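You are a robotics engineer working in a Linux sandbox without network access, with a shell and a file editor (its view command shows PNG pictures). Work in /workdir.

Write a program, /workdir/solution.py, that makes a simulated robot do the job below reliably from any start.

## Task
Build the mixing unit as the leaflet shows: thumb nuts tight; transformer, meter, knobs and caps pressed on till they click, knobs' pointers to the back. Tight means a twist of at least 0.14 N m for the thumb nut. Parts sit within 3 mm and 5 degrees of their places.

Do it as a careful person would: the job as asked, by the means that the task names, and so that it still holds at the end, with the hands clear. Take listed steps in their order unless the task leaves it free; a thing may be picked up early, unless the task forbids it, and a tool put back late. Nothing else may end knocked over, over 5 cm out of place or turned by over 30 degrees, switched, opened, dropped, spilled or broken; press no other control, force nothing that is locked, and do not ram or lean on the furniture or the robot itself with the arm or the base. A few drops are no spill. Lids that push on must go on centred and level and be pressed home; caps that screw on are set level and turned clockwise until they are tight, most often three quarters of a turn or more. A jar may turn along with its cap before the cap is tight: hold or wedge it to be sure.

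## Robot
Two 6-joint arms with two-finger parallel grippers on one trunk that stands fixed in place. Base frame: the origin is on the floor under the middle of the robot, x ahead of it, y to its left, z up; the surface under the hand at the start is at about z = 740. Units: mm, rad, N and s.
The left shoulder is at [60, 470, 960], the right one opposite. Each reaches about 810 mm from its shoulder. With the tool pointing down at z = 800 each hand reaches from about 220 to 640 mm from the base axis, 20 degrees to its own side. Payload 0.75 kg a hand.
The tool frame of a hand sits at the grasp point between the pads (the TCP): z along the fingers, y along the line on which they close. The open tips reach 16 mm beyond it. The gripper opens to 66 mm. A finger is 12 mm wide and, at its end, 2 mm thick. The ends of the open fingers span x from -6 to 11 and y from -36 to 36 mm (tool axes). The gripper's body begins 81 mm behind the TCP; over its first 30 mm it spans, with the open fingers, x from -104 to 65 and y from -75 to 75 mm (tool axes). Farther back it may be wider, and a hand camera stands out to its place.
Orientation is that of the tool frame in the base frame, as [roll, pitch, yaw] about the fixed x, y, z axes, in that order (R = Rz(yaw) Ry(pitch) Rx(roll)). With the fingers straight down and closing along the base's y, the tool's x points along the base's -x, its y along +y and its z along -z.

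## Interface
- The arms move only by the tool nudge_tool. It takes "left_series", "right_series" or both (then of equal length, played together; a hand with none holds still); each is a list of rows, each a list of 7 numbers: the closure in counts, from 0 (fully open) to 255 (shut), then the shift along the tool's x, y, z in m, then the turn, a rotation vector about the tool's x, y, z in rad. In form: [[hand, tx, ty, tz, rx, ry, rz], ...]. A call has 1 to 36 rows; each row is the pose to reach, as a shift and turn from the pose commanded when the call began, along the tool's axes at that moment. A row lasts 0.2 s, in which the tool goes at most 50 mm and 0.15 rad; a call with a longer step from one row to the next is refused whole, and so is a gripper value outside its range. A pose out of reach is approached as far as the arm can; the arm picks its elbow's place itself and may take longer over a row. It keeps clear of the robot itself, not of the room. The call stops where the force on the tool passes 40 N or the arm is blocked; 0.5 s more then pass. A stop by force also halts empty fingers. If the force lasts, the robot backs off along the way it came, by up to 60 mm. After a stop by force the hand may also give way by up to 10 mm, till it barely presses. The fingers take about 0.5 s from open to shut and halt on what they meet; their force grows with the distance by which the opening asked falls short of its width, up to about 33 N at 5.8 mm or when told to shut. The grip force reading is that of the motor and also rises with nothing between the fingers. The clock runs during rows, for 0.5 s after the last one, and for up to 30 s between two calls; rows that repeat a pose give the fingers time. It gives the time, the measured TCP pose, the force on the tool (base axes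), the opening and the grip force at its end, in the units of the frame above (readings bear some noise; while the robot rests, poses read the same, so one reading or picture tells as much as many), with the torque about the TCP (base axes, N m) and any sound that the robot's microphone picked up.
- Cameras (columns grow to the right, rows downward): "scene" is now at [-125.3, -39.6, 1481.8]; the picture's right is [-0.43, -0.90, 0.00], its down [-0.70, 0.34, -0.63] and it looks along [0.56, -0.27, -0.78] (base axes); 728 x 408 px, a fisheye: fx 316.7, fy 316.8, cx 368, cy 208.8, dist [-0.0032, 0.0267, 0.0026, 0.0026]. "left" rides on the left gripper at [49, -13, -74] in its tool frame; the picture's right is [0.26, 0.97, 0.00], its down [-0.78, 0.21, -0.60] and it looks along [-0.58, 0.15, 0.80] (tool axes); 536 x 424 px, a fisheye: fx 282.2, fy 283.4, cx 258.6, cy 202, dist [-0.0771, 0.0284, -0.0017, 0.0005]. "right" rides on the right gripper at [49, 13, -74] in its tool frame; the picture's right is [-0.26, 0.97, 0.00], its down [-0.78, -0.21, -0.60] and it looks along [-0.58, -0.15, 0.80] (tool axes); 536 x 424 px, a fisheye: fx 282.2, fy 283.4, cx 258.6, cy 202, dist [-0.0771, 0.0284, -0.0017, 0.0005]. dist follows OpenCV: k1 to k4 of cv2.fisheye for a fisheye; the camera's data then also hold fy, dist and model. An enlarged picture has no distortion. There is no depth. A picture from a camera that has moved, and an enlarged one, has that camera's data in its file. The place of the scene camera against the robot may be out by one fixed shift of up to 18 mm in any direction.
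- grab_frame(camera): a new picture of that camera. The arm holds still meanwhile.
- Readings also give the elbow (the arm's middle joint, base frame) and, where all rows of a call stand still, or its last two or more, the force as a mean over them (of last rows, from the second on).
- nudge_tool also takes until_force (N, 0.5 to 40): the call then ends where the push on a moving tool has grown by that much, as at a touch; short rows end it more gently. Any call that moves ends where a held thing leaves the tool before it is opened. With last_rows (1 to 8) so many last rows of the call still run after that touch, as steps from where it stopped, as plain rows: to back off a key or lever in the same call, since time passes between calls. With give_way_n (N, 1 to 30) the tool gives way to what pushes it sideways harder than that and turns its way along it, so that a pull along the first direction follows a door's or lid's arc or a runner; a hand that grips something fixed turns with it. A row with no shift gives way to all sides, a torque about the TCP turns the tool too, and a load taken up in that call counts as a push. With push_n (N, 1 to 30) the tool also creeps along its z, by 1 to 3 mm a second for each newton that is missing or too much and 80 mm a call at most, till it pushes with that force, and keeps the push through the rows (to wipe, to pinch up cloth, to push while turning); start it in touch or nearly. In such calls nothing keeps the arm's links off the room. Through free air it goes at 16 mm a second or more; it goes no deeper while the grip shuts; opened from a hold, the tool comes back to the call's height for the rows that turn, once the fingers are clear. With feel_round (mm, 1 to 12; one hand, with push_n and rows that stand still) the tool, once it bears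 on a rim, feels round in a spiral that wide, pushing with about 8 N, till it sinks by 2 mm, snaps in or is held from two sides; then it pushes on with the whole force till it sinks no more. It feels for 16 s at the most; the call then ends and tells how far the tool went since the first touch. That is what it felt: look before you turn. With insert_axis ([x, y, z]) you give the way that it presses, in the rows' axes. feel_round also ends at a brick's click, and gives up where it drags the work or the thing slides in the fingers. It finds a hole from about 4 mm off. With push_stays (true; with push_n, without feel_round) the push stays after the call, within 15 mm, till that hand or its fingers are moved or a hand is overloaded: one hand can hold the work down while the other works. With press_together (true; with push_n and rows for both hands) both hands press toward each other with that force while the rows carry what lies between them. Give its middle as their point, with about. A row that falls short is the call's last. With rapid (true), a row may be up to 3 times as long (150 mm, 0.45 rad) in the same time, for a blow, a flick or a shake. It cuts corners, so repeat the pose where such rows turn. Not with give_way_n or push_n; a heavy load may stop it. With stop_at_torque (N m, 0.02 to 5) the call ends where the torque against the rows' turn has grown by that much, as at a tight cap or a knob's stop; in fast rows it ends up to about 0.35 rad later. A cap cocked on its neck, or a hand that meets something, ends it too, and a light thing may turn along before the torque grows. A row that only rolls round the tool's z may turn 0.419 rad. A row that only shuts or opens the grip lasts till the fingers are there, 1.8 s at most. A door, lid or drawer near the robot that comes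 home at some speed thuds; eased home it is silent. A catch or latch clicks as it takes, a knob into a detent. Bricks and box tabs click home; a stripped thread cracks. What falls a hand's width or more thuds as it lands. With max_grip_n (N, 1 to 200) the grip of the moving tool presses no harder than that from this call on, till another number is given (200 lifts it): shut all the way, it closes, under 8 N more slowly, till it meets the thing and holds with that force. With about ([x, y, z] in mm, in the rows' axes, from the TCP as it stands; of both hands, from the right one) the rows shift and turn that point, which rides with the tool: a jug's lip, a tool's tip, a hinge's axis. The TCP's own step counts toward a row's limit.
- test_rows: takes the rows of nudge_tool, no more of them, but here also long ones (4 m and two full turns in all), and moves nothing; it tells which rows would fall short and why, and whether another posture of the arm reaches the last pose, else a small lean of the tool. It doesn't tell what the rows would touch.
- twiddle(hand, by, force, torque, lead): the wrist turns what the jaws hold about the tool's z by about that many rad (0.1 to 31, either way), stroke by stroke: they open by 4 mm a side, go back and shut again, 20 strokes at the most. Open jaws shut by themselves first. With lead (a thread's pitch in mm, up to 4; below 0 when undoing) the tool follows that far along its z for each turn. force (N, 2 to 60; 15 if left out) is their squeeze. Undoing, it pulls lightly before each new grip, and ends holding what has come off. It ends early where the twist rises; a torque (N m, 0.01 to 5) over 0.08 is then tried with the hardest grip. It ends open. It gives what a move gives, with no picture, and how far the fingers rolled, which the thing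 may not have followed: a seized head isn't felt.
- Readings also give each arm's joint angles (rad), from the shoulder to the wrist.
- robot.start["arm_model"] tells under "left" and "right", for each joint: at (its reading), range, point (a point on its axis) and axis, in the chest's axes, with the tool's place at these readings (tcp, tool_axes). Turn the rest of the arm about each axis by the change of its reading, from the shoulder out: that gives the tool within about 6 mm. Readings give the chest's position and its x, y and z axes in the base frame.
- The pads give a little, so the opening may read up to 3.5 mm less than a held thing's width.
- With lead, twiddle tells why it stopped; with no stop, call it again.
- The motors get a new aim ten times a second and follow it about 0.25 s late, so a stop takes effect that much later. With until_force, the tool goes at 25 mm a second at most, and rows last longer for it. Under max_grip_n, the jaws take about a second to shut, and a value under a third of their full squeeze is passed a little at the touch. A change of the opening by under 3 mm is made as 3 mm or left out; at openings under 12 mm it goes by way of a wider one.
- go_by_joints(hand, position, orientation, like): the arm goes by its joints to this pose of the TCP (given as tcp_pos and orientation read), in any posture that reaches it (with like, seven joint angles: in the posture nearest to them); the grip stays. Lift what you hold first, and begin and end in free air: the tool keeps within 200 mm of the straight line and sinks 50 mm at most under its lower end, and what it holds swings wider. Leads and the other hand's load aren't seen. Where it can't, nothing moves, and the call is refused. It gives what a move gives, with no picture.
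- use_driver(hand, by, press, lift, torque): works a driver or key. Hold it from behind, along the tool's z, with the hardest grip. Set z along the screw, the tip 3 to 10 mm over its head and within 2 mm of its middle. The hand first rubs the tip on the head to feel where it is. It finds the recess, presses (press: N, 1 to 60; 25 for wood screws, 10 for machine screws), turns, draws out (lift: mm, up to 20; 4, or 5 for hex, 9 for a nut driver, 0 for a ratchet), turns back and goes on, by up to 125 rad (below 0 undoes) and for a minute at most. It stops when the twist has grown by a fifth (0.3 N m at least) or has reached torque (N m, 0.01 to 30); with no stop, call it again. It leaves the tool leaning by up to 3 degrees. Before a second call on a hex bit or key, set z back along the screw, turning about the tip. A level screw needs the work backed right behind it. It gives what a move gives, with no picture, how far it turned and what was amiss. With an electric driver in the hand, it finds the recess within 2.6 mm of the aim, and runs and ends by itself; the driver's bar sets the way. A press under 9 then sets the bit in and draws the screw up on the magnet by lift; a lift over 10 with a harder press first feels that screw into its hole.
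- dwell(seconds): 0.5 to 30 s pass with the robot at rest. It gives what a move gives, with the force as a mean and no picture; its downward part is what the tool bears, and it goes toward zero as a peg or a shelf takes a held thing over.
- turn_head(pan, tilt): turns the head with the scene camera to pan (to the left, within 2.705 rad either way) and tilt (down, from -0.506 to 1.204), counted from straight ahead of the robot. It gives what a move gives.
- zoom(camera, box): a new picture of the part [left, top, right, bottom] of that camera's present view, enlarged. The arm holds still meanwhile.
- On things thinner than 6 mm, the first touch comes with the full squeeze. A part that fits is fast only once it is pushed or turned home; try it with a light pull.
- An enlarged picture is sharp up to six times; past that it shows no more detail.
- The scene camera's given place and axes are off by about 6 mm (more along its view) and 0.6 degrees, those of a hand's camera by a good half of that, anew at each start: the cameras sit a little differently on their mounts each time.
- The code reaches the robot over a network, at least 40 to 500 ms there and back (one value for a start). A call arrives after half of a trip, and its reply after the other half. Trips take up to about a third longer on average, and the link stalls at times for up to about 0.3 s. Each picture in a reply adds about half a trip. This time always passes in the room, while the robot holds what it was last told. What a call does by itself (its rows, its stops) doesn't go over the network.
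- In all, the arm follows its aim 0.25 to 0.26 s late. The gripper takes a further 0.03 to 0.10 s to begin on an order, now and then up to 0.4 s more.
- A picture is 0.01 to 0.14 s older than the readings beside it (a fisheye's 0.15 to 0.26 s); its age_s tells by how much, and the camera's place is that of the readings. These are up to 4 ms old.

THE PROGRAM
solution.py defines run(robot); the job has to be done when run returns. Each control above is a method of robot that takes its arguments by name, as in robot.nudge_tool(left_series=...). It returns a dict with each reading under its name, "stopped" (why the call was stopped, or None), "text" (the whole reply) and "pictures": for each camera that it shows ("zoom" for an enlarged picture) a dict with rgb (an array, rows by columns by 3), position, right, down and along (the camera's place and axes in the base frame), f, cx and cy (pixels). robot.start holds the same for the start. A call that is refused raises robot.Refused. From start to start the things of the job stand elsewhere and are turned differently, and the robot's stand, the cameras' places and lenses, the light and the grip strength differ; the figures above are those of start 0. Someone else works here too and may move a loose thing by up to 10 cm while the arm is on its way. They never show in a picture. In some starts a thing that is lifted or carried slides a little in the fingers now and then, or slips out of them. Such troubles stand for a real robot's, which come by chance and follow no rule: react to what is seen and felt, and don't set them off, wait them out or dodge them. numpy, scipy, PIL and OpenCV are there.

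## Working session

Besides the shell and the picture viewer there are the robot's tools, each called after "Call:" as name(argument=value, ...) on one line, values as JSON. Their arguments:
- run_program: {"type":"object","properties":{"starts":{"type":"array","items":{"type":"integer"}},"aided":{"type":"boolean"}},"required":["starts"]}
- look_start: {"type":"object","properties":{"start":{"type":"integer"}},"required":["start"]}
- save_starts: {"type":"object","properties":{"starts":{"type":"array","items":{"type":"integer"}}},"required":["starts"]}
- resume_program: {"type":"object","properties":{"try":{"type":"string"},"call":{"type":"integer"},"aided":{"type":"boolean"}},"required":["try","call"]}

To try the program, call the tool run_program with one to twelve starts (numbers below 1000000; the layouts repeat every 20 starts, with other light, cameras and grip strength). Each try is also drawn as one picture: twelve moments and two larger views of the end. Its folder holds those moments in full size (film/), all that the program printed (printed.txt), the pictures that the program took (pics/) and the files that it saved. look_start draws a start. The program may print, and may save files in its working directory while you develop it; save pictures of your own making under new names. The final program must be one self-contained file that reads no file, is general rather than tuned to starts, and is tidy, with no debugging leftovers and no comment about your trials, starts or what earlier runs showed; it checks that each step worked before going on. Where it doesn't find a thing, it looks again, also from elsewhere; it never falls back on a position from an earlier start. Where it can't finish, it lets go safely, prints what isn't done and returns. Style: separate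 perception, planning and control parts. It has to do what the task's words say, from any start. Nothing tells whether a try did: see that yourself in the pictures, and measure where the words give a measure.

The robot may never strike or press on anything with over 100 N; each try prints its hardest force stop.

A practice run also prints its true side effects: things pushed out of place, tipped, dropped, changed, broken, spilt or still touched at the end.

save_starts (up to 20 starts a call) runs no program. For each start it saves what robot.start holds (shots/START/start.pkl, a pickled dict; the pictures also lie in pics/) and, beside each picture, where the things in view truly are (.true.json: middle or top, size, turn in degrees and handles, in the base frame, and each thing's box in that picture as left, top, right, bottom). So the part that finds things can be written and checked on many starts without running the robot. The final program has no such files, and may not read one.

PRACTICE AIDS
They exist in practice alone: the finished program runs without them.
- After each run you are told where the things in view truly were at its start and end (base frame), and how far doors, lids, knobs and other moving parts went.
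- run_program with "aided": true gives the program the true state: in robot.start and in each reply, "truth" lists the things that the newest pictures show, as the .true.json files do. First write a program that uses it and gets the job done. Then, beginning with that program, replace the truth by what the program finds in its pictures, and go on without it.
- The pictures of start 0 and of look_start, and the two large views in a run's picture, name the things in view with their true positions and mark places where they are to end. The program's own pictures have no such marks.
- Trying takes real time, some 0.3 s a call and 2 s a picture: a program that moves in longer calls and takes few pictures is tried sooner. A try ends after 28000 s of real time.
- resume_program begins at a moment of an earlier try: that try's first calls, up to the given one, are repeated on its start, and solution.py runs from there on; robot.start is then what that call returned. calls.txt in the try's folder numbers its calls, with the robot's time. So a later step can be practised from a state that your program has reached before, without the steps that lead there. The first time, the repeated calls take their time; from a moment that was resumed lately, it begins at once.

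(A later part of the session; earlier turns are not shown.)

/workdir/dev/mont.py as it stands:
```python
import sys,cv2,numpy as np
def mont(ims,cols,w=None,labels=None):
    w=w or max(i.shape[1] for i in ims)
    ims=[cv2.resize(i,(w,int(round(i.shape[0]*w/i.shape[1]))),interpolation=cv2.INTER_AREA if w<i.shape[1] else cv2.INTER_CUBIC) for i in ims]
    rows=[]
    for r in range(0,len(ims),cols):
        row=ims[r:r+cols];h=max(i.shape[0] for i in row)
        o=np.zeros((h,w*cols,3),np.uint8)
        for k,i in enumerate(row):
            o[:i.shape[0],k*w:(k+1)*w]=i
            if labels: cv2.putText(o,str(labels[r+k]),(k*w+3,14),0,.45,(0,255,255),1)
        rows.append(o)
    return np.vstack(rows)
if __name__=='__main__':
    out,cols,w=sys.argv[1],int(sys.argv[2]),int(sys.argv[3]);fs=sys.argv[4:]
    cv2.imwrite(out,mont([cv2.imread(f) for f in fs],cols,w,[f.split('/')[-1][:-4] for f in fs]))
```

Call:
resume_program(try="026_start106", call=478, aided=true)

```text
start 106: the program ran to its end; ended at 1127 s after 385 calls; force stops 0; side effects: none; picture: runs/030_start106/film.png
truly, at the start (base frame, mm): circuit board middle [534.0, -43.0, 771.0], turned -90.0 degrees; mixing unit panel middle [529.0, -648.0, 766.0], turned -90.0 degrees; copper transformer middle [296.0, -14.0, 760.0], turned 95.0 degrees; level meter middle [445.0, 99.0, 758.0], turned -153.0 degrees; gain knob middle [270.0, -790.0, 750.0], turned 113.0 degrees; fader cap middle [379.0, -658.0, 755.0], turned -107.0 degrees; thumb nut middle [424.0, -54.0, 754.0], turned 115.0 degrees; gain knob middle [389.0, -533.0, 756.0], turned -98.0 degrees; fader cap middle [404.0, -776.0, 755.0], turned 10.0 degrees; thumb nut middle [510.0, 103.0, 750.0], turned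 178.0 degrees; gain knob middle [303.0, -677.0, 756.0], turned 69.0 degrees; fader cap middle [384.0, -727.0, 755.0], turned -124.0 degrees; thumb nut middle [372.0, -57.0, 754.0], turned -65.0 degrees; gain knob middle [340.0, -604.0, 756.0], turned -128.0 degrees; fader cap middle [294.0, -544.0, 755.0], turned 129.0 degrees; thumb nut middle [381.0, 52.0, 754.0], turned 46.0 degrees
truly, at the end (base frame, mm): circuit board middle [469.0, -385.0, 783.0], turned -86.0 degrees; mixing unit panel middle [469.0, -384.0, 809.0], turned -86.0 degrees; copper transformer middle [525.0, -355.0, 774.0], turned 37.0 degrees; level meter middle [501.0, -457.0, 779.0], turned -86.0 degrees; gain knob middle [270.0, -790.0, 750.0], turned 113.0 degrees; fader cap middle [418.0, -308.0, 803.0], turned -86.0 degrees; thumb nut middle [424.0, -54.0, 754.0], turned 115.0 degrees; gain knob middle [488.0, -339.0, 804.0], turned -86.0 degrees; thumb nut middle [510.0, 103.0, 750.0], turned 178.0 degrees; fader cap middle [384.0, -727.0, 755.0], turned -124.0 degrees; thumb nut middle [539.0, -263.0, 801.0], turned -99.0 degrees; gain knob middle [340.0, -604.0, 756.0], turned -128.0 degrees; fader cap middle [294.0, -544.0, 755.0], turned 129.0 degrees; thumb nut middle [381.0, 52.0, 754.0], turned 46.0 degrees; master knob middle [433.0, -461.0, 804.0], turned -86.0 degrees; kit board middle [459.0, -348.0, 744.0], turned -90.0 degrees
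truly, parts that move: teal mailer front wall turns from 90 (shut) to 0 (open) degrees: 0 at the start, 0 to 0 on the way, 0 at the end
```

```bash
cd /workdir; N=130 dev/o "sight|hold|track"
```

```text
[485 31s]     view right ('master knob', 0.94, array([ 392.6, -174.6,  755.9]), 0, 125, 41)
[485 32s] fit master knob 0.05 0
[492 36s]     at grip [1.12 0.45 2.24 3.86 1.33 2.75]
[503 45s]     seat 0.86 43 [ 0.13 -0.38  0.02] [0.05 0.09 0.15]
[509 51s]    dip (0, 0) sunk 0.85 [ 0.11 -0.18  9.95 -1.85  2.75  7.21] [-1.6, 0.5, -0.8]
[513 55s]     seat 0.86 43 [ 0.15 -0.36  0.02] [0.05 0.09 0.15]
[517 59s]    dip (0, 0) sunk 2.79 [-1.1  -0.33  8.01  3.22 11.    0.29] [0.2, -0.2, 0.0]
[518 62s]    sunk [-1.04 -0.36  0.8   2.95  8.14  0.13]
[519 65s]    press 8 [ 0.19  0.08  0.68 -0.94 -2.07 -2.  ] [-1.0, -0.5, 4.3] 0
[520 68s]    >> nudge_tool heard: snap
[520 68s]    press 15 [ 0.49 -0.11 -0.52  0.51 -3.56 -2.  ] [-0.5, 0.0, 3.0] 1
[525 72s]    mounted master knob [0.88, 0.88, 0.87] [-0.62 -0.5  -0.05 -4.87 -0.28  1.43] [('master knob', [429.0, -463.0, 804.0], [796.0, 813.0], -87.0, 0)]
[525 72s] CHECKPOINT s0 call 525
[530 76s]     view right ('yellow gain knob', 0.91, array([ 394.8, -531.7,  755.6]), 0, 97, 39)
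[530 76s] fit yellow gain knob 0.33 0
[537 81s]     at grip [ 1.11  0.83  1.32  2.14 -0.3  -0.23]
[548 93s]     seat 0.7 43 [ 0.19 -0.72  0.  ] [0.1  0.09 0.15]
[555 101s]    dip (0, 0) sunk -0.01 [ 0.24 -0.32 10.81 -3.8  -7.52  0.53] [-0.4, 0.1, 3.5]
[560 106s]     seat 0.7 43 [ 0.21 -0.77  0.01] [0.1  0.09 0.15]
[567 112s]    dip (0, 0) sunk -0.06 [-0.08 -0.18 10.86 -2.29  1.55  2.87] [-2.8, -0.8, 3.5]
[574 118s]    dip (0.9, 0) sunk -0.05 [ 1.05 -0.75 10.85 -5.14 -1.06 -3.05] [-4.1, -1.0, 3.8]
[580 122s]    dip (-0.9, 0) sunk 1.97 [-1.97 -0.84  8.83 -6.59 15.67  5.6 ] [-0.9, -0.3, 0.3]
[587 126s]    dip (0, 0.9) sunk -0.05 [ 0.39  0.81 10.85  1.06  2.97  0.83] [-2.0, 0.1, 0.5]
[594 131s]    dip (0, -0.9) sunk -0.08 [ -0.14  -1.51  10.88 -12.84   7.52  -5.14] [-0.5, -0.4, 3.7]
[599 135s]     seat 0.7 43 [ 0.17 -0.85  0.01] [0.1  0.09 0.15]
[602 138s]    dip (0, 0) sunk -0.12 [ 0.85  0.59 10.92 -0.46 -0.23  3.37] [0.9, 0.7, 3.0]
[609 143s]    dip (1.1, 1.1) sunk -0.06 [ 1.22  0.92 10.86  0.93 -5.81 -9.6 ] [-2.4, -1.3, 2.5]
[615 150s]    dip (-1.1, -1.1) sunk 2.49 [ -2.5   -1.36   8.31 -11.61  11.96   4.16] [-0.4, -0.1, -0.3]
[616 151s]    sunk [ -2.57  -1.74   1.13 -12.9   11.08   6.02]
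[617 154s]    >> nudge_tool heard: snap
[617 154s]    press 8 [ 0.4   0.28  0.41  0.58 -2.16  0.04] [-0.9, 0.4, -2.7] 1
[622 158s]    mounted yellow gain knob [0.96, 0.96, 0.29] [-0.93 -0.78 -0.07  1.57 -2.03  7.34] [('gain knob', [487.0, -343.0, 804.0], [796.0, 813.0], -87.0, 0)]
[622 158s] CHECKPOINT s1 call 622
[627 161s]     view right ('red fader cap', 0.92, array([ 384.9, -656.6,  754.8]), 0, 94, 126)
[627 161s] fit red fader cap 0.01 0
[633 164s]     at grip [-0.5  -0.76  0.77 -3.48  4.35 -5.21]
[642 170s]     seat 0.7 84 [-0.6  -0.85 -0.  ] [0.09 0.05 0.15]
[644 172s]    dip (0, 0) sunk 3.83 [-1.2  -0.66  5.97 -2.82  7.86 -1.4 ] [-0.1, 0.0, 0.1]
[645 174s]    sunk [-0.45 -0.53  1.46 -0.69  5.96 -1.46]
[646 177s]    >> nudge_tool heard: snap
[646 177s]    press 8 [ 0.21  0.09 -1.34 -0.04 -0.03 -0.06] [0.8, 0.1, -0.3] 1
[650 180s]    mounted red fader cap [0.89, 0.9, 0.68] [ -0.56  -0.87  -0.29 -15.97   0.12   1.62] [('fader cap', [417.0, -311.0, 803.0], [796.0, 811.0], -87.0, 0)]
[650 180s] CHECKPOINT s2 call 650
[656 184s]     view right ('thumb nut', 0.87, array([378.7, -56. , 756.4]), 0, 70, 120)
[656 184s] fit thumb nut 0.0 0
[663 188s]     at grip [-0.88 -0.07  0.8  -0.6   0.13  2.86]
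[673 195s]     seat 0.82 38 [ 0.07 -0.36  0.02] [0.11 0.05 0.15]
[679 199s]    dip (0, 0) sunk 2.35 [-0.8  -0.32  7.15  1.89 11.09  3.47] [-3.1, -1.6, -0.7]
[684 205s]    mounted thumb nut [0.82, 0.82, 0.83] [  0.24  -0.21   3.41 -13.3    4.21   0.01] [('thumb nut', [539.0, -267.0, 806.0], [799.0, 812.0], -86.0, 0)]
[694 217s]    stroke 0.88 [-0.12 -0.97 -0.83] 2.59 5.5 True [-0.12, -0.09, 0.04] 20.7
[702 227s]    stroke 0.9 [-0.19 -0.51 -1.58] 1.84 5.5 True [0.02, 0.05, -0.03] 20.5
[712 252s]    stroke 0.92 [-0.49 -0.34 -2.42] 1.0 5.5 True [-0.18, 0.04, -0.03] 19.6
[720 263s]    >> nudge_tool stopped in row 5 (right hand): the torque grew by the amount asked; the commanded pose is now the measured one
[720 263s]    stroke 0.88 [-0.21  0.62 -2.69] 0.72 5.5 False [0.15, 0.01, 0.04] 19.6
[731 288s]    tighten [0.0, 0.02, -0.02, 0.02, 0.03, 0.0, 0.05, 0.05, 0.0, 0.03, 0.04, 0.02]
[741 318s]    stroke 0.89 [-0.32  0.79 -3.07] 0.34 5.4 True [-0.06, 0.26, 0.01] 19.6
[750 330s]    >> nudge_tool stopped in row 5 (right hand): the torque grew by the amount asked; the commanded pose is now the measured one
[750 330s]    stroke 0.86 [-0.06  1.3  -3.7 ] -0.29 5.5 False [-0.12, 0.09, -0.02] 19.6
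[761 358s]    tighten [0.0, 0.02, 0.0, 0.0, 0.01, 0.0, 0.04, 0.06, 0.08, 0.08, 0.07, 0.04]
[772 389s]    stroke 0.9 [ 0.09  1.4  -4.03] -0.61 5.6 True [-0.06, -0.07, -0.02] 19.6
[782 419s]    stroke 0.85 [-0.15  1.52 -4.43] -1.02 5.6 True [-0.14, 0.26, 0.05] 19.6
[791 430s]    >> nudge_tool stopped in row 5 (right hand): the torque grew by the amount asked; the commanded pose is now the measured one
[791 430s]    stroke 0.86 [-0.    2.3  -5.14] -1.73 5.5 False [-0.01, 0.04, -0.02] 19.6
[802 456s]    tighten [0.0, 0.0, 0.02, 0.02, 0.06, 0.02, 0.01, 0.04, 0.07, 0.08, 0.08, 0.03]
[812 466s]    >> nudge_tool stopped in row 4 (right hand): the torque grew by the amount asked; the commanded pose is now the measured one
[812 466s]    stroke 0.85 [ 0.17  2.64 -4.93] -1.51 5.5 False [0.07, 0.06, -0.02] 19.6
[823 492s]    tighten [0.0, -0.01, 0.03, 0.0, 0.03, 0.03, 0.06, 0.05, 0.07, 0.06, 0.05, 0.05]
[833 505s]    >> nudge_tool stopped in row 12 (right hand): the torque grew by the amount asked; the commanded pose is now the measured one
[833 505s]    stroke 0.87 [-0.2   3.36 -5.53] -2.11 5.5 False [0.11, -0.07, -0.04] 19.6
[844 530s]    tighten [0.0, 0.0, 0.03, 0.03, 0.1, 0.1, 0.12, 0.12, 0.15, 0.15, 0.2, 0.22]
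[854 540s]    >> nudge_tool stopped in row 5 (right hand): the torque grew by the amount asked; the commanded pose is now the measured one
[854 540s]    stroke 0.82 [-0.25  3.52 -5.46] -2.05 5.5 False [-0.05, 0.11, -0.2] 19.6
[858 548s]    tighten [0.0, 0.15, 0.22, 0.26, 0.3]
[863 552s]    mounted thumb nut [0.93, 0.93, 0.93] [-0.71  0.3  -0.81  2.11  3.5   0.01] [('thumb nut', [539.0, -263.0, 801.0], [794.0, 807.0], -99.0, 0)]
[863 552s] CHECKPOINT s3 call 863
```

```bash
cd /workdir && cp -r src backup/src_0800 && wc -l src/*.py dev/*.py | tail -60 && cat dev/build.py dev/tail.py dev/lib.py dev/o dev/ed.py
```

```text
   176 src/l_grips.py
   192 src/m_bench.py
   366 src/n_hand.py
   173 src/p_job.py
    87 dev/base0.py
     4 dev/build.py
    26 dev/e1.py
    23 dev/e10.py
    18 dev/e11.py
     8 dev/e12.py
     9 dev/e13.py
    23 dev/e14.py
    12 dev/e15.py
     9 dev/e16.py
    38 dev/e2.py
    31 dev/e3.py
    26 dev/e4.py
    13 dev/e5.py
    23 dev/e6.py
    30 dev/e7.py
    42 dev/e8.py
    33 dev/e9.py
     7 dev/ed.py
    35 dev/g1.py
    14 dev/g10.py
    23 dev/g11.py
     4 dev/g12.py
    11 dev/g13.py
    19 dev/g14.py
    17 dev/g15.py
    17 dev/g16.py
    15 dev/g2.py
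    59 dev/g3.py
    20 dev/g4.py
    33 dev/g5.py
    18 dev/g6.py
    28 dev/g7.py
    31 dev/g8.py
    19 dev/g9.py
     7 dev/h1.py
     3 dev/h2.py
    15 dev/h3.py
    10 dev/h4.py
    34 dev/h5.py
    13 dev/h6.py
    30 dev/h7.py
    12 dev/lay.py
    49 dev/lib.py
    16 dev/mont.py
    52 dev/p1.py
     8 dev/p2.py
    32 dev/p3.py
    10 dev/p4.py
    15 dev/p5.py
    10 dev/p6.py
    12 dev/p7.py
    22 dev/p8.py
    13 dev/rect.py
    54 dev/tail.py
  3744 total
"""build.py [dev tail files...] : concatenates src/*.py (+ tails) into solution.py"""
import glob,sys
parts=[open(f).read().rstrip('\n') for f in sorted(glob.glob('/workdir/src/*.py'))+sys.argv[1:]]
open('/workdir/solution.py','w').write('\n\n\n'.join(parts)+'\n')
# ---- dev harness ----
import pickle, time, sys, os, io, traceback
np.set_printoptions(precision=2, suppress=True, linewidth=170)
_out = open('out.txt', 'w')
T0 = time.time()
def log(*a):
    import builtins
    builtins.print(f'[{RB.n if RB else 0} {time.time()-T0:.0f}s]', *a, file=_out, flush=True)
RB = None
class Rob:
    def __init__(s, r):
        s.r = r; s.start = r.start; s.Refused = r.Refused; s.n = 0; s.truth = {}; s.note(r.start); s.shots = []
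    def note(s, reply):
        s.lasttruth = reply.get('truth') or getattr(s, 'lasttruth', [])
    def __getattr__(s, k):
        f = getattr(s.r, k)
        def call(**kw):
            s.n += 1
            r = f(**kw); s.note(r)
            ex = [l for l in r['text'].split('\n') if not l.startswith(('left', 'right', 'chest', 'head', 't:', 'stops so', 'every row'))]
            if ex and k not in ('grab_frame', 'zoom'): log('   >>', k, ' | '.join(ex)[:400])
            return r
        return call
def wrapped(robot):
    global RB
    RB = Rob(robot); return RB
def truth(name): return [t for t in RB.lasttruth if t['name'] == name]
def dump(name, obj): pickle.dump(obj, open(name, 'wb'))
def plain(p): return dict(rgb=p.rgb, f=p.f[0], fy=p.f[1], cx=p.centre[0], cy=p.centre[1], dist=p.dist, model='fisheye' if p.dist is not None else None, camera=p.camera.copy())
def overlay(p, items, name):
    im = np.ascontiguousarray(p.rgb[..., ::-1]).copy()
    for k, (shape, T) in enumerate(items):
        for u in Outline(shape, T, p, 3000).pixels: cv2.circle(im, (int(u[0]*16), int(u[1]*16)), 9, [(255,0,255),(0,255,255),(255,255,0)][k%3], -1, cv2.LINE_AA, 4)
    cv2.imwrite(name, im)
def _known():
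    g = globals(); d = {k: v for k, v in g.items() if isinstance(v, type) and v.__module__ == Shape.__module__ or (k.isupper() and type(v).__name__ in ('Shape', 'Kind'))}
    d['ROBOT'] = RB; return d
def checkpoint(name, obj):
    ids = {id(v): k for k, v in _known().items()}
    class P(pickle.Pickler):
        def persistent_id(s, o): return ids.get(id(o))
    with open(name + '.ck', 'wb') as f: P(f).dump((RB.n, obj))
    log('CHECKPOINT', name, 'call', RB.n)
def restore(path):
    d = _known()
    class U(pickle.Unpickler):
        def persistent_load(s, k): return d[k]
    RB.n, obj = U(open(path, 'rb')).load(); return obj
SC = np.array([1, 1, 1, 1e3, 1e3, 1e3])
def snap(p, items, tag):
    os.makedirs('ov', exist_ok=True); overlay(p, items, f'ov/{RB.n:04d}_{tag}.jpg')
def resumed(robot, name):
    import glob
    return restore(sorted(glob.glob(f'/workdir/runs/*_start{os.getcwd().split("start")[-1]}/{name}.ck'))[-1])
import pickle,sys,os,time,json
import glob
for _f in sorted(glob.glob('/workdir/src/*.py')):
    exec(compile(open(_f).read(),_f,'exec'))
np.set_printoptions(precision=2,suppress=True,linewidth=170)
from mont import mont
def camof(p):
    R=np.c_[p['right'],p['down'],p['along']];u,_,v=np.linalg.svd(R);return pose(u@v,p['position'])
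def overlay(p,items,scale=1,box=None):
    im=cv2.resize(np.ascontiguousarray(p.rgb[...,::-1]),None,fx=scale,fy=scale,interpolation=cv2.INTER_CUBIC)
    for k,(shape,T) in enumerate(items):
        o=Outline(shape,T,p,3000)
        for u in (o.pixels+.5)*scale-.5: cv2.circle(im,(int(u[0]*16),int(u[1]*16)),10,[(255,0,255),(0,255,255),(255,255,0)][k%3],-1,cv2.LINE_AA,4)
    return im
def paramfit(build,par,free,obs,iters=6,reach=(6,4,3,3,3,3)):
    """obs: list of [T,[pictures]] ; joint fit of the shape's numbers and the poses"""
    par=dict(par)
    for it in range(iters):
        S=build(par);Ss=[build({**par,k:par[k]+1e-3}) for k in free];n=len(free)
        H=np.eye(n+6*len(obs))*1e-3;b=np.zeros(len(H));sc=[]
        for i,(T,pics) in enumerate(obs):
            for p in pics:
                o=Outline(S,T,p,3000)
                if not len(o.index): continue
                o.find_edges(reach[it]);e,w=o.misfit(T,max(1.6,reach[it]*.7));eye=apply(inv(T),p.camera[:3,3]);sc.append(w.mean())
                Jp=np.stack([((p.project(apply(T,s.edge_points(eye)[o.index]))-o.pixels)*o.normals).sum(1)*1e3 if len(s.rows)==len(S.rows) else 0*e for s in Ss],1)
                J=np.c_[Jp,o.jacobian(T,T[:3,3])];ix=np.r_[:n,n+6*i:n+6*i+6]
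                H[np.ix_(ix,ix)]+=J.T@(J*w[:,None]);b[ix]+=J.T@(w*e)
        H[:n,:n]+=np.eye(n)*.5
        d=np.linalg.solve(H,b)
        for k,v in zip(free,d): par[k]+=v
        for i,ob in enumerate(obs):
            s=d[n+6*i:n+6*i+6];ob[0]=shifted(turned(ob[0],rot(s[3:]),ob[0][:3,3]),s[:3])
    sg=np.sqrt(np.diag(np.linalg.inv(H)))[:n]*.5
    print(' '.join(f'{k}={par[k]:.2f}({s:.2f})' for k,s in zip(free,sg)));print('scores',np.array(sc))
    return par
def unplain(d): return Picture(d,d['camera'])

SC = np.array([1, 1, 1, 1e3, 1e3, 1e3])
def log(*a): print(*a)
def snap(*a): pass
class NoRobot:
    class Refused(Exception): pass
def load(path):
    d={k:v for k,v in globals().items() if isinstance(v,type) or k.isupper()}; d['ROBOT']=NoRobot()
    class U(pickle.Unpickler):
        def persistent_load(s,k): return d[k]
    return U(open('/workdir/runs/'+path,'rb')).load()[1]
def lean(T): return round(angle_between(T[:3,2],-EZ)/DEG)
#!/bin/bash
# o [pattern-to-drop] : filtered log of the newest run
cut -c1-${W:-220} $(ls -d /workdir/runs/*/ | tail -1)out.txt | grep -v -E "settle${1:+|$1}" | tail -${N:-80}
def _path(p): return p if '/' in p else '/workdir/src/'+p+('' if p.endswith('.py') else '.py')
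def sub(path, old, new, n=1):
    path=_path(path)
    s=open(path).read(); assert s.count(old)>=1, (path, old); open(path,'w').write(s.replace(old,new) if n==0 else s.replace(old,new,n))
def between(path, a, b, new):
    path=_path(path)
    s=open(path).read(); i=s.index(a); j=len(s) if b is None else s.index(b,i+1); open(path,'w').write(s[:i]+new+s[j:])
```

```bash
cd /workdir && cat src/a_geometry.py src/b_shape.py src/c_things.py
```

```text
import copy
import heapq
from collections import namedtuple
from functools import cached_property
from itertools import islice

import cv2
import numpy as np
from scipy.spatial import ConvexHull
from scipy.spatial.transform import Rotation

# =====================================================================================
# Geometry. Lengths are in mm, angles in rad, poses are 4 x 4 matrices.
# =====================================================================================

EX, EY, EZ = np.eye(3)
DEG = np.pi / 180


def pose(R=np.eye(3), p=(0, 0, 0)):
    T = np.eye(4)
    T[:3, :3] = R
    T[:3, 3] = p
    return T


def inv(T):
    return pose(T[:3, :3].T, -T[:3, :3].T @ T[:3, 3])


def apply(T, points):
    return np.asarray(points, float) @ T[:3, :3].T + T[:3, 3]


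def unit(v):
    v = np.asarray(v, float)
    return v / (np.linalg.norm(v, axis=-1, keepdims=True) + 1e-12)


def norm(v):
    return float(np.linalg.norm(v))


def grid(*axes):
    return np.stack(np.meshgrid(*axes), -1).reshape(-1, len(axes))


def rot(vector):
    return cv2.Rodrigues(np.asarray(vector, float))[0]


def rotvec(R):
    return Rotation.from_matrix(R[:3, :3]).as_rotvec()


def rx(a):
    return rot(EX * a)


def ry(a):
    return rot(EY * a)


def rz(a):
    return rot(EZ * a)


def wrap(a, period=2 * np.pi):
    return (a + period / 2) % period - period / 2


def heading(v):
    return float(np.arctan2(v[1], v[0]))


def angle_between(a, b):
    return float(np.arccos(np.clip(unit(a) @ unit(b), -1, 1)))


def turn_onto(a, b):
    """The least rotation that takes direction a to direction b."""
    return rot(unit(np.cross(a, b)) * angle_between(a, b))


def shifted(T, d):
    return pose(T[:3, :3], T[:3, 3] + d)


def turned(T, R, about):
    return pose(R @ T[:3, :3], R @ (T[:3, 3] - about) + about)


def flat_pose(x, y, z, yaw=0.0):
    return pose(rz(yaw), (x, y, z))


def blend(A, B, share):
    R = rot(rotvec(B[:3, :3] @ A[:3, :3].T) * share) @ A[:3, :3]
    return pose(R, A[:3, 3] + (B[:3, 3] - A[:3, 3]) * share)


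def gap(A, B):
    """Distance and angle between two poses."""
    return norm(A[:3, 3] - B[:3, 3]), norm(rotvec(A[:3, :3] @ B[:3, :3].T))


def difference(A, B):
    """The shift and the turn, in base axes, that lead from pose B to pose A."""
    return np.r_[A[:3, 3] - B[:3, 3], rotvec(A[:3, :3] @ B[:3, :3].T)]


def twists(origins, axes, point):
    """How a point shifts and turns per unit of turn about each axis: one column an axis."""
    return np.c_[np.cross(axes, point - origins), axes].T


class Shape:
    """A rigid thing made of boxes, upright cylinders and convex blocks, with the edges that it shows."""

    def __init__(self, step):
        self.step = step
        self.rows = np.zeros((0, 11))
        self.boxes = np.zeros((0, 6))
        self.cylinders = np.zeros((0, 5))
        self.blocks = []
        self.marks = np.zeros((0, 3, 3))
        self.bounds = np.array([[np.inf] * 3, [-np.inf] * 3])

    def _enclose(self, x, y, z0, z1, dx, dy):
        self.bounds = np.array([np.minimum(self.bounds[0], (x - dx / 2, y - dy / 2, z0)),
                                np.maximum(self.bounds[1], (x + dx / 2, y + dy / 2, z1))])

    def _add(self, points, tangents, facing=(0, 0, 0), radius=0.0, weight=1.0):
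        rows = np.zeros((len(points), 11))
        rows[:, :3], rows[:, 3:6], rows[:, 6:9], rows[:, 9], rows[:, 10] = points, tangents, facing, radius, weight
        self.rows = np.vstack([self.rows, rows])

    def line(self, a, b, **more):
        a, b = np.asarray(a, float), np.asarray(b, float)
        n = max(2, int(norm(b - a) / self.step + 0.537))
        self._add(a + (b - a) * ((np.arange(n) + 0.5) / n)[:, None], unit(b - a), **more)

    def loop(self, corners, **more):
        for a, b in zip(corners, np.roll(corners, -1, 0)):
            self.line(a, b, **more)

    def rectangle(self, x, y, z, dx, dy, **more):
        self.loop([(x + i * dx / 2, y + j * dy / 2, z) for i, j in ((1, 1), (-1, 1), (-1, -1), (1, -1))], **more)

    def circle(self, x, y, z, diameter, **more):
        n = max(10, int(np.pi * diameter / self.step + 0.537))
        a = np.arange(n) * 2 * np.pi / n
        out = np.c_[np.cos(a), np.sin(a), 0 * a]
        self._add((x, y, z) + out * diameter / 2, np.cross(EZ, out), **more)

    def box(self, x, y, z0, z1, dx, dy, edges="tsb", **more):
        """edges: t for those of the top, s for the upright ones, b for those of the bottom."""
        self._enclose(x, y, z0, z1, dx, dy)
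        self.boxes = np.vstack([self.boxes, [x, y, (z0 + z1) / 2, dx / 2, dy / 2, (z1 - z0) / 2]])
        for z in [z1] * ("t" in edges) + [z0] * ("b" in edges):
            self.rectangle(x, y, z, dx, dy, **more)
        for i, j in ((1, 1), (-1, 1), (-1, -1), (1, -1)) * ("s" in edges):
            self.line((x + i * dx / 2, y + j * dy / 2, z0), (x + i * dx / 2, y + j * dy / 2, z1), **more)

    def cylinder(self, x, y, z0, z1, diameter, edges="tsb", **more):
        self._enclose(x, y, z0, z1, diameter, diameter)
        self.cylinders = np.vstack([self.cylinders, [x, y, z0, z1, diameter / 2]])
        for z in [z1] * ("t" in edges) + [z0] * ("b" in edges):
            self.circle(x, y, z, diameter, **more)
        for side in (1, -1) * ("s" in edges):
            self.line((x, y, z0), (x, y, z1), radius=side * diameter / 2, **more)

    def mark(self, light, dark, facing):
        """Pairs of spots on a face, of which the first are the lighter."""
        self.marks = np.vstack([self.marks, np.stack(np.broadcast_arrays(light, dark, facing), 1)])

    def block(self, corners):
        self.blocks.append(ConvexHull(corners).equations)

    def add(self, other, at):
        """Takes in another shape that stands unturned at a place."""
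        x, y, z = at
        self.rows = np.vstack([self.rows, other.rows + np.r_[at, np.zeros(8)]])
        self.boxes = np.vstack([self.boxes, other.boxes + (x, y, z, 0, 0, 0)])
        self.cylinders = np.vstack([self.cylinders, other.cylinders + (x, y, z, z, 0)])
        self.bounds = np.array([np.minimum(self.bounds[0], other.bounds[0] + at),
                                np.maximum(self.bounds[1], other.bounds[1] + at)])

    def drop_covered_edges(self):
        eyes = np.array([(0, 0, 1), (1, 1, 1), (1, -1, 1), (-1, 1, 1), (-1, -1, 1)]) * 1e3
        self.rows = self.rows[~np.all([self.hides(self.edge_points(eye), eye) for eye in eyes], 0)]

    def hides(self, points, eye, margin=-0.2):
        """Which of the lines from the points to the eye pass through the shape, grown by the margin."""
        d = eye - points
        d = np.where(np.abs(d) < 1e-6, 1e-6, d)
        hidden = np.zeros(len(points), bool)
        if len(self.boxes):
            offset = (self.boxes[:, :3] - points[:, None]) / d[:, None]
            half = np.abs((self.boxes[:, 3:] + margin) / d[:, None])
            hidden |= (np.maximum((offset - half).max(2), 0) < np.minimum((offset + half).min(2), 1)).any(1)
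        if len(self.cylinders):
            c = self.cylinders
            offset = c[:, :2] - points[:, None, :2]
            dd = (d[:, :2] ** 2).sum(1)[:, None]
            mid = (offset * d[:, None, :2]).sum(2) / dd
            half2 = mid ** 2 - ((offset ** 2).sum(2) - (c[:, 4] + margin) ** 2) / dd
            half = np.sqrt(np.maximum(half2, 0))
            za, zb = ((z - points[:, 2:]) / d[:, 2:] for z in (c[:, 2] - margin, c[:, 3] + margin))
            enter = np.maximum(np.maximum(mid - half, np.minimum(za, zb)), 0)
            hidden |= (enter < np.minimum(np.minimum(mid + half, np.maximum(za, zb)), 1)).any(1)
        for faces in self.blocks:
            rate = d @ faces[:, :3].T
            t = (margin - points @ faces[:, :3].T - faces[:, 3]) / np.where(np.abs(rate) < 1e-9, 1e-9, rate)
            enter, leave = np.where(rate < 0, t, 0).max(1), np.where(rate >= 0, t, 1).min(1)
            hidden |= np.maximum(enter, 0) < np.minimum(leave, 1)
        return hidden

    def distance(self, points):
        """Distance of each point from the boxes and cylinders; it is negative inside them."""
        b, c = self.boxes, self.cylinders
        P = points[:, None]
        beyond_box = np.abs(P - b[:, :3]) - b[:, 3:]
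        beyond_cylinder = np.dstack([np.linalg.norm(P[..., :2] - c[:, :2], axis=2) - c[:, 4],
                                     np.maximum(c[:, 2] - P[..., 2], P[..., 2] - c[:, 3])])
        return np.hstack([np.linalg.norm(np.maximum(d, 0), axis=2) + np.minimum(d.max(2), 0)
                          for d in (beyond_box, beyond_cylinder)]).min(1)

    def edge_points(self, eye):
        """All edge points, with the outlines of cylinders placed as seen from the eye."""
        points, radius = self.rows[:, :3], self.rows[:, 9:10]
        to_eye = (eye - points) * (1, 1, 0)
        c = np.clip(np.abs(radius) / (np.linalg.norm(to_eye, axis=1, keepdims=True) + 1e-9), 0, 1)
        u = unit(to_eye)
        return points + np.abs(radius) * c * u + radius * np.sqrt(1 - c * c) * np.cross(EZ, u)


# =====================================================================================
# The kit, the hand and the workplace. In a thing's own frame x points to the back,
# y to the left and z up, from the middle of its underside.
# =====================================================================================

TABLE_TOP = 740.0
MAT_TOP = 748.0
MAT_SIZE = (339.0, 878.5)
TABLE_AREA = ((-215.0, -482.0), (160.0, 530.0))
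CHANNELS = {"red": 80.0, "yellow": 44.0, "green": 8.0, "blue": -28.0}
GAIN_X = 22.0
MASTER_AT = (-40.0, -74.0)
METER_AT = (28.0, -74.0)
TRANSFORMER_AT = (58.0, 26.0)
FADER_X = -38.0
TANG_X = dict(zip(CHANNELS, (-46.7, -31.0, -53.0, -37.0)))
STUDS = [(77.0, 117.0), (-77.0, -117.0), (77.0, -117.0), (-77.0, 117.0)]
PEGS = [(66.0, 97.0), (66.0, -97.0), (-66.0, 97.0)]
POTS = [(GAIN_X, y) for y in CHANNELS.values()] + [MASTER_AT]
BOARD_LEVEL, PEG_TOP, PANEL_LEVEL, STUD_TOP = 11.3, 17.0, 43.0, 55.0
CASE_RIM, BOARD_THICKNESS, PANEL_THICKNESS = 42.3, 1.6, 2.5
SHAFT_TOP, TANG_TOP = 46.5, 47.5


def mat_shape():
    s = Shape(8.0)
    s.box(0, 0, TABLE_TOP - MAT_TOP, 0, *MAT_SIZE, edges="tb")
    return s


def case_shape(step=2.5):
    s = Shape(step)
    a, b, wall, top, floor = 89.7, 129.6, 2.3, CASE_RIM, 5.6
    s.box(0, 0, 0, floor, 2 * a, 2 * b, edges="")
    for j in (1, -1):
        s.box(0, j * (b - wall / 2), 0, top, 2 * a, wall, edges="")
        s.box(j * (a - wall / 2), 0, 0, top, wall, 2 * b, edges="")
        for i in (1, -1):
            s.line((i * a, j * b, 3), (i * a, j * b, top))
            s.cylinder(i * 66, j * 97, floor, BOARD_LEVEL, 11.7, edges="tb")
    for x, y in STUDS:
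        s.cylinder(x, y, floor, PANEL_LEVEL, 10.3, edges="ts")
        s.cylinder(x, y, PANEL_LEVEL, STUD_TOP - 1, 4.9, edges="s")
        s.circle(x, y, STUD_TOP, 3.0)
    for x, y in PEGS:
        s.cylinder(x, y, BOARD_LEVEL, PEG_TOP - 1, 5.9, edges="s")
        s.circle(x, y, PEG_TOP, 5.0)
    s.rectangle(0, 0, top, 2 * a, 2 * b)
    s.rectangle(0, 0, top, 2 * (a - wall), 2 * (b - wall))
    s.rectangle(0, 0, floor, 2 * (a - wall), 2 * (b - wall), weight=0.3)
    s.rectangle(0, 0, 3.3, 2 * a, 2 * b, weight=0.3)
    s.loop([(-a - 0.3, y, z) for y, z in ((60, 16.1), (-60, 16.1), (-60, 31), (60, 31))], facing=-EX)
    return s


def board_shape(step=2.5):
    s = Shape(step)
    z = BOARD_THICKNESS
    s.box(0, 0, 0, z, 150, 210, edges="t")
    for x, y in PEGS:
        s.circle(x, y, z, 7.2, facing=EZ)
    for x, y in POTS:
        s.box(x, y, z, 16.6, 15.7, 15.7)
        s.cylinder(x, y, 16.6, 34.9, 8.1)
        s.cylinder(x, y, 34.9, SHAFT_TOP - 1, 5.7, edges="s")
        s.circle(x, y, SHAFT_TOP, 3.7)
    for colour, y in CHANNELS.items():
        s.box(FADER_X, y, z, 18.6, 59.7, 11.7)
        s.box(TANG_X[colour], y, 18.6, 38.2, 9.0, 2.1, edges="ts")
        s.box(TANG_X[colour], y, 38.2, TANG_TOP, 4.2, 2.1, edges="ts")
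        s.cylinder(4, y - 12, z, 11, 5.5)
    s.cylinder(*TRANSFORMER_AT, z, 8.4, 28.8, edges="tb")
    s.circle(*TRANSFORMER_AT, 8.4, 22.6)
    x, y = METER_AT
    a, b, wall, slit = 15.3, 19.3, 2.8, 5.1
    for j in (1, -1):
        s.box(x, y + j * (b - wall / 2), z, 9.1, 2 * a, wall, edges="")
        for i in (1, -1):
            s.box(x + i * (a - wall / 2), y + j * (b + slit) / 2, z, 9.1, wall, b - slit, edges="")
        for level in (z, 9.1):
            s.loop([(x + u, y + j * v, level) for u, v in (
                (a, slit), (a, b), (-a, b), (-a, slit), (wall - a, slit), (wall - a, b - wall),
                (a - wall, b - wall), (a - wall, slit))])
    return s


def panel_shape():
    s = Shape(2.5)
    z = PANEL_THICKNESS
    s.box(0, 0, 0, z, 180, 260, edges="t")
    for x, y in STUDS:
        s.circle(x, y, z, 5.9, facing=EZ)
    for x, y in POTS:
        s.circle(x, y, z, 10.2, facing=EZ)
    for y in CHANNELS.values():
        s.rectangle(-40, y, z, 51.8, 4.6, facing=EZ)
        s.rectangle(50.4, y - 0.27, z, 14, 28, facing=EZ)
        s.rectangle(-75.75, y - 0.27, z, 8.3, 28, facing=EZ)
    s.rectangle(*METER_AT, z, 26.5, 34.5, facing=EZ)
    for y in (117, -117):
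        s.box(0, y, 28.5, 36.5, 72, 8, edges="")
        for x in (32, -32):
            s.cylinder(x, y, z, 28.5, 8, edges="s")
    return s


def room_shape():
    """The table, the door jamb on its left and the leaning leaflet, in the frame of the mat."""
    s = Shape(1.0)
    s.box(0, 0, -500, TABLE_TOP - MAT_TOP, 2000, 2000, edges="")
    s.box(0, 0, -500, 0, *MAT_SIZE, edges="")
    s.box(462, 618, -500, 1500, 1000, 160, edges="")
    for low in range(0, 280, 40):
        s.box(284 + 0.4 * low, 0, low, low + 40, 200, 440, edges="")
    return s


def stand_shape():
    s = Shape(1.0)
    s.box(-200, 0, 0, 835, 790, 1400, edges="")
    return s


MAT, CASE, BOARD, PANEL = mat_shape(), case_shape(), board_shape(), panel_shape()
ROOM, STAND = room_shape(), stand_shape()


class Kind:
    """A kind of small part.

    Its plain body, a box or a cylinder from the height low to the top, is what a search looks for. The whole
    shape then tells which way round the part is; a turn by period about its axis leaves it as it was.
    """

    def __init__(self, name, size, colours, period, add_details, is_round=True, low=0.0):
        self.name, self.colours, self.period, self.is_round, self.low = name, colours, period, is_round, low
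        self.size = np.array(size, float)
        self.height = size[2]
        self.middle = np.array([0, 0, (low + self.height) / 2])
        self.plain, self.shape = Shape(1.5), Shape(0.8)
        if not period:
            add_details(self.plain, size[0], self.height)
        elif is_round:
            self.plain.cylinder(0, 0, 0, self.height, size[0])
        else:
            self.plain.box(0, 0, 0, self.height, *size[:2])
        add_details(self.shape, size[0], self.height)
        spins = np.arange(0, period, 5 * DEG if is_round else np.pi) if period else [0]
        self.turns = np.array([[turned(np.eye(4), rx(flip) @ rz(spin), self.middle) for spin in spins]
                               for flip in (0, np.pi)])
        self.skin = self.shape.edge_points(EX * 1e3)[::2]

    def resting_turns(self):
        """How the plain body may lie on a level top, up to a turn about the upright."""
        turns = [np.eye(3), rx(np.pi / 2)] + [ry(np.pi / 2)] * (not self.is_round)
        return turns + [R @ rx(np.pi) for R in turns] * (self.low > 0)


def nut_details(s, diameter, top):
    s.cylinder(0, 0, 3.9, top, diameter)
    s.cylinder(0, 0, 0, 3.9, 14.4)
    for z, facing in ((top, EZ), (0, -EZ)):
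        s.circle(0, 0, z, 5.5, facing=facing)
        s.mark(grid([-4, 4], [-4, 0, 4], [z]), z * EZ, facing)


def transformer_details(s, diameter, top):
    s.cylinder(0, 0, 1.5, top - 1, diameter, edges="ts", weight=0.6)
    s.circle(0, 0, 1.5, diameter, facing=EZ, weight=0.4)
    s.cylinder(0, 0, top - 1, top, diameter - 2, edges="t")
    s.cylinder(0, 0, 0, 1.5, diameter - 2.5, edges="")
    s.circle(0, 0, 0, diameter - 2.5, facing=-EZ)


def knob_details(s, diameter, top):
    r = diameter / 2
    s.cylinder(0, 0, 0, top - 1, diameter)
    s.cylinder(0, 0, top - 1, top, diameter - 2, edges="t", weight=0.7)
    s.circle(0, 0, 0, 6.7, facing=-EZ)
    s.rectangle((r - 1) / 2, 0, top + 0.3, r - 1, 2.2, facing=EZ, weight=2.0)
    pointer, stripe = grid(np.linspace(2, r - 2.5, 4), [0], [top]), grid([r], [0], np.linspace(5, 13, 3))
    for side in (1, -1):
        s.line((r + 0.2, side * 1.1, 2), (r + 0.2, side * 1.1, top - 2), facing=EX)
        s.mark(pointer, pointer + side * 2.5 * EY, EZ)
        s.mark(stripe, stripe @ rz(side * 3 / r), EX)


def cap_details(s, length, top):
    s.box(0, 0, 0, 9.8, length, 15, edges="sb")
    s.rectangle(0, 0, 9.8, length, 15, weight=0.6)
    s.box(0, 0, 9.8, top - 0.3, length - 0.3, 14.5, edges="ts")
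    s.rectangle(0, 0, top + 0.2, 2.1, 13, facing=EZ, weight=2.0)
    s.rectangle(0, 0, 0, 7.2, 3.5, facing=-EZ, weight=0.5)
    stripe = grid([0], np.linspace(-5, 5, 4), [top])
    for side in (1, -1):
        s.mark(stripe, stripe + side * 3 * EX, EZ)


def meter_details(s, depth, top):
    s.box(0, 0, 0.3, top - 0.4, depth, 31.4)
    s.rectangle(1, 0, top - 0.2, 18, 29, facing=EZ)
    across = np.linspace(-12, 12, 12)
    s.mark(grid([8], across, [top]), grid([-9.8], across, [top]), EZ)


NUT = Kind("thumb nut", (21.55, 21.55, 13), ("orange", "yellow"), 0, nut_details, low=4)
TRANSFORMER = Kind("transformer", (21.85, 21.85, 24), ("orange", "yellow"), 0, transformer_details)
METER = Kind("meter", (23.4, 31.4, 33.8), ("black", "orange", "yellow"), 2 * np.pi, meter_details, is_round=False)
MASTER = Kind("master knob", (27.8, 27.8, 17), ("black",), 2 * np.pi, knob_details)
KNOB = Kind("gain knob", (19.85, 19.85, 17), tuple(CHANNELS), 2 * np.pi, knob_details)
CAP = Kind("fader cap", (21.6, 15, 15), tuple(CHANNELS), np.pi, cap_details, is_round=False)
KINDS = (NUT, TRANSFORMER, METER, MASTER, KNOB, CAP)


class Seat:
    """The place of a part on the unit. The part meets it entry mm higher up, and is in once it has sunk by depth."""

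    def __init__(self, kind, colour, at, level, top, depth):
        self.kind, self.colour, self.depth = kind, colour, depth
        self.place = pose(p=(*at, level))
        self.entry = top - level
        self.name = f"{colour} {kind.name}" if colour else kind.name

    def takes(self, part):
        return part.kind is self.kind and self.colour in (None, part.colour)

    def shape_on(self, unit_shape):
        """The unit's shape with only the edges of this seat, finely drawn."""
        s, fine = copy.copy(unit_shape), case_shape(0.7)
        fine.add(board_shape(0.7), (0, 0, BOARD_LEVEL))
        offsets = fine.rows[:, :3] - self.place[:3, 3]
        near = (np.abs(offsets[:, :2]) < self.kind.size[:2] / 2 + 4).all(1) & (offsets[:, 2] > 0.3)
        s.step, s.rows = fine.step, fine.rows[near]
        return s


ON_BOARD, ON_PANEL = BOARD_LEVEL + BOARD_THICKNESS, PANEL_LEVEL + PANEL_THICKNESS
BOARD_SEATS = [Seat(METER, None, METER_AT, ON_BOARD, BOARD_LEVEL + 9.1, 1.5),
               Seat(TRANSFORMER, None, TRANSFORMER_AT, ON_BOARD, BOARD_LEVEL + 8.4, 1.5)]
NUT_SEATS = [Seat(NUT, None, at, ON_PANEL, STUD_TOP, 1.0) for at in STUDS]
KNOB_SEATS = [Seat(KNOB if colour else MASTER, colour, at, ON_PANEL + 1.5, BOARD_LEVEL + SHAFT_TOP, 2.0)
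              for colour, at in zip([None, *CHANNELS], POTS[-1:] + POTS)]
CAP_SEATS = [Seat(CAP, colour, (TANG_X[colour], y), ON_PANEL + 3.5, BOARD_LEVEL + TANG_TOP, 2.0)
             for colour, y in CHANNELS.items()]

TIP = 17.5
PAD = np.array([3.0, 0.0, TIP])
FULL_OPENING, TAPER = 66.0, 0.099


def finger_point(side, opening, x, z, outward=0.0):
    """A point on or behind the inner face of a finger, in the tool's frame."""
    return np.array([x - 0.75 + 0.0043 * z, side * (opening / 2 + 0.14 + TAPER * (16 - z) + 0.008 * x + outward), z])


def finger_blocks(side, opening):
    """The corners of two convex blocks that enclose a finger."""
    tip = [(9.1, TIP, 0), (-1, TIP, 0), (9.1, TIP, 1.6), (-1, TIP, 1.6)]
    waist = [(18.3, -30, 0), (-17.6, -30, 0), (18.3, -30, 18.4), (-17.6, -30, 12)]
    root = [(28, -46, 0), (28, -46, 18), (-25, -50, 0), (22, -81, 0), (22, -81, 18), (-25, -81, 0), (-25, -81, 18)]
    return [np.array([finger_point(side, opening, *c) for c in corners]) for corners in (tip + waist, waist + root)]


def fingers_shape(opening):
    s = Shape(1.0)
    for side in (1, -1):
        def at(*place):
            return finger_point(side, opening, *place)
        inward = -side * EY
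        s.line(at(9.09, 17.97), at(-1, 17.88), facing=inward)
        s.line(at(-1, 17.88), at(-24.5, -50), facing=inward)
        s.line(at(2.82, 0.1), at(-13.8, -48), facing=inward)
        s.line(at(2.82, 0.1), at(9.9, -36), facing=inward)
        s.line(at(9.09, 17.97), at(18.3, -30), facing=inward, weight=0.3)
        s.line(at(9.09, 17.97, 1.57), at(15.54, -15.6, 13.35), weight=0.5)
    return s


def hand_shape(opening):
    """What the hand hides from its own camera."""
    s = Shape(1.0)
    for side in (1, -1):
        for corners in finger_blocks(side, opening):
            s.block(corners)
    s.box(-45, 0, -130, -72, 130, 150, edges="")
    return s
```

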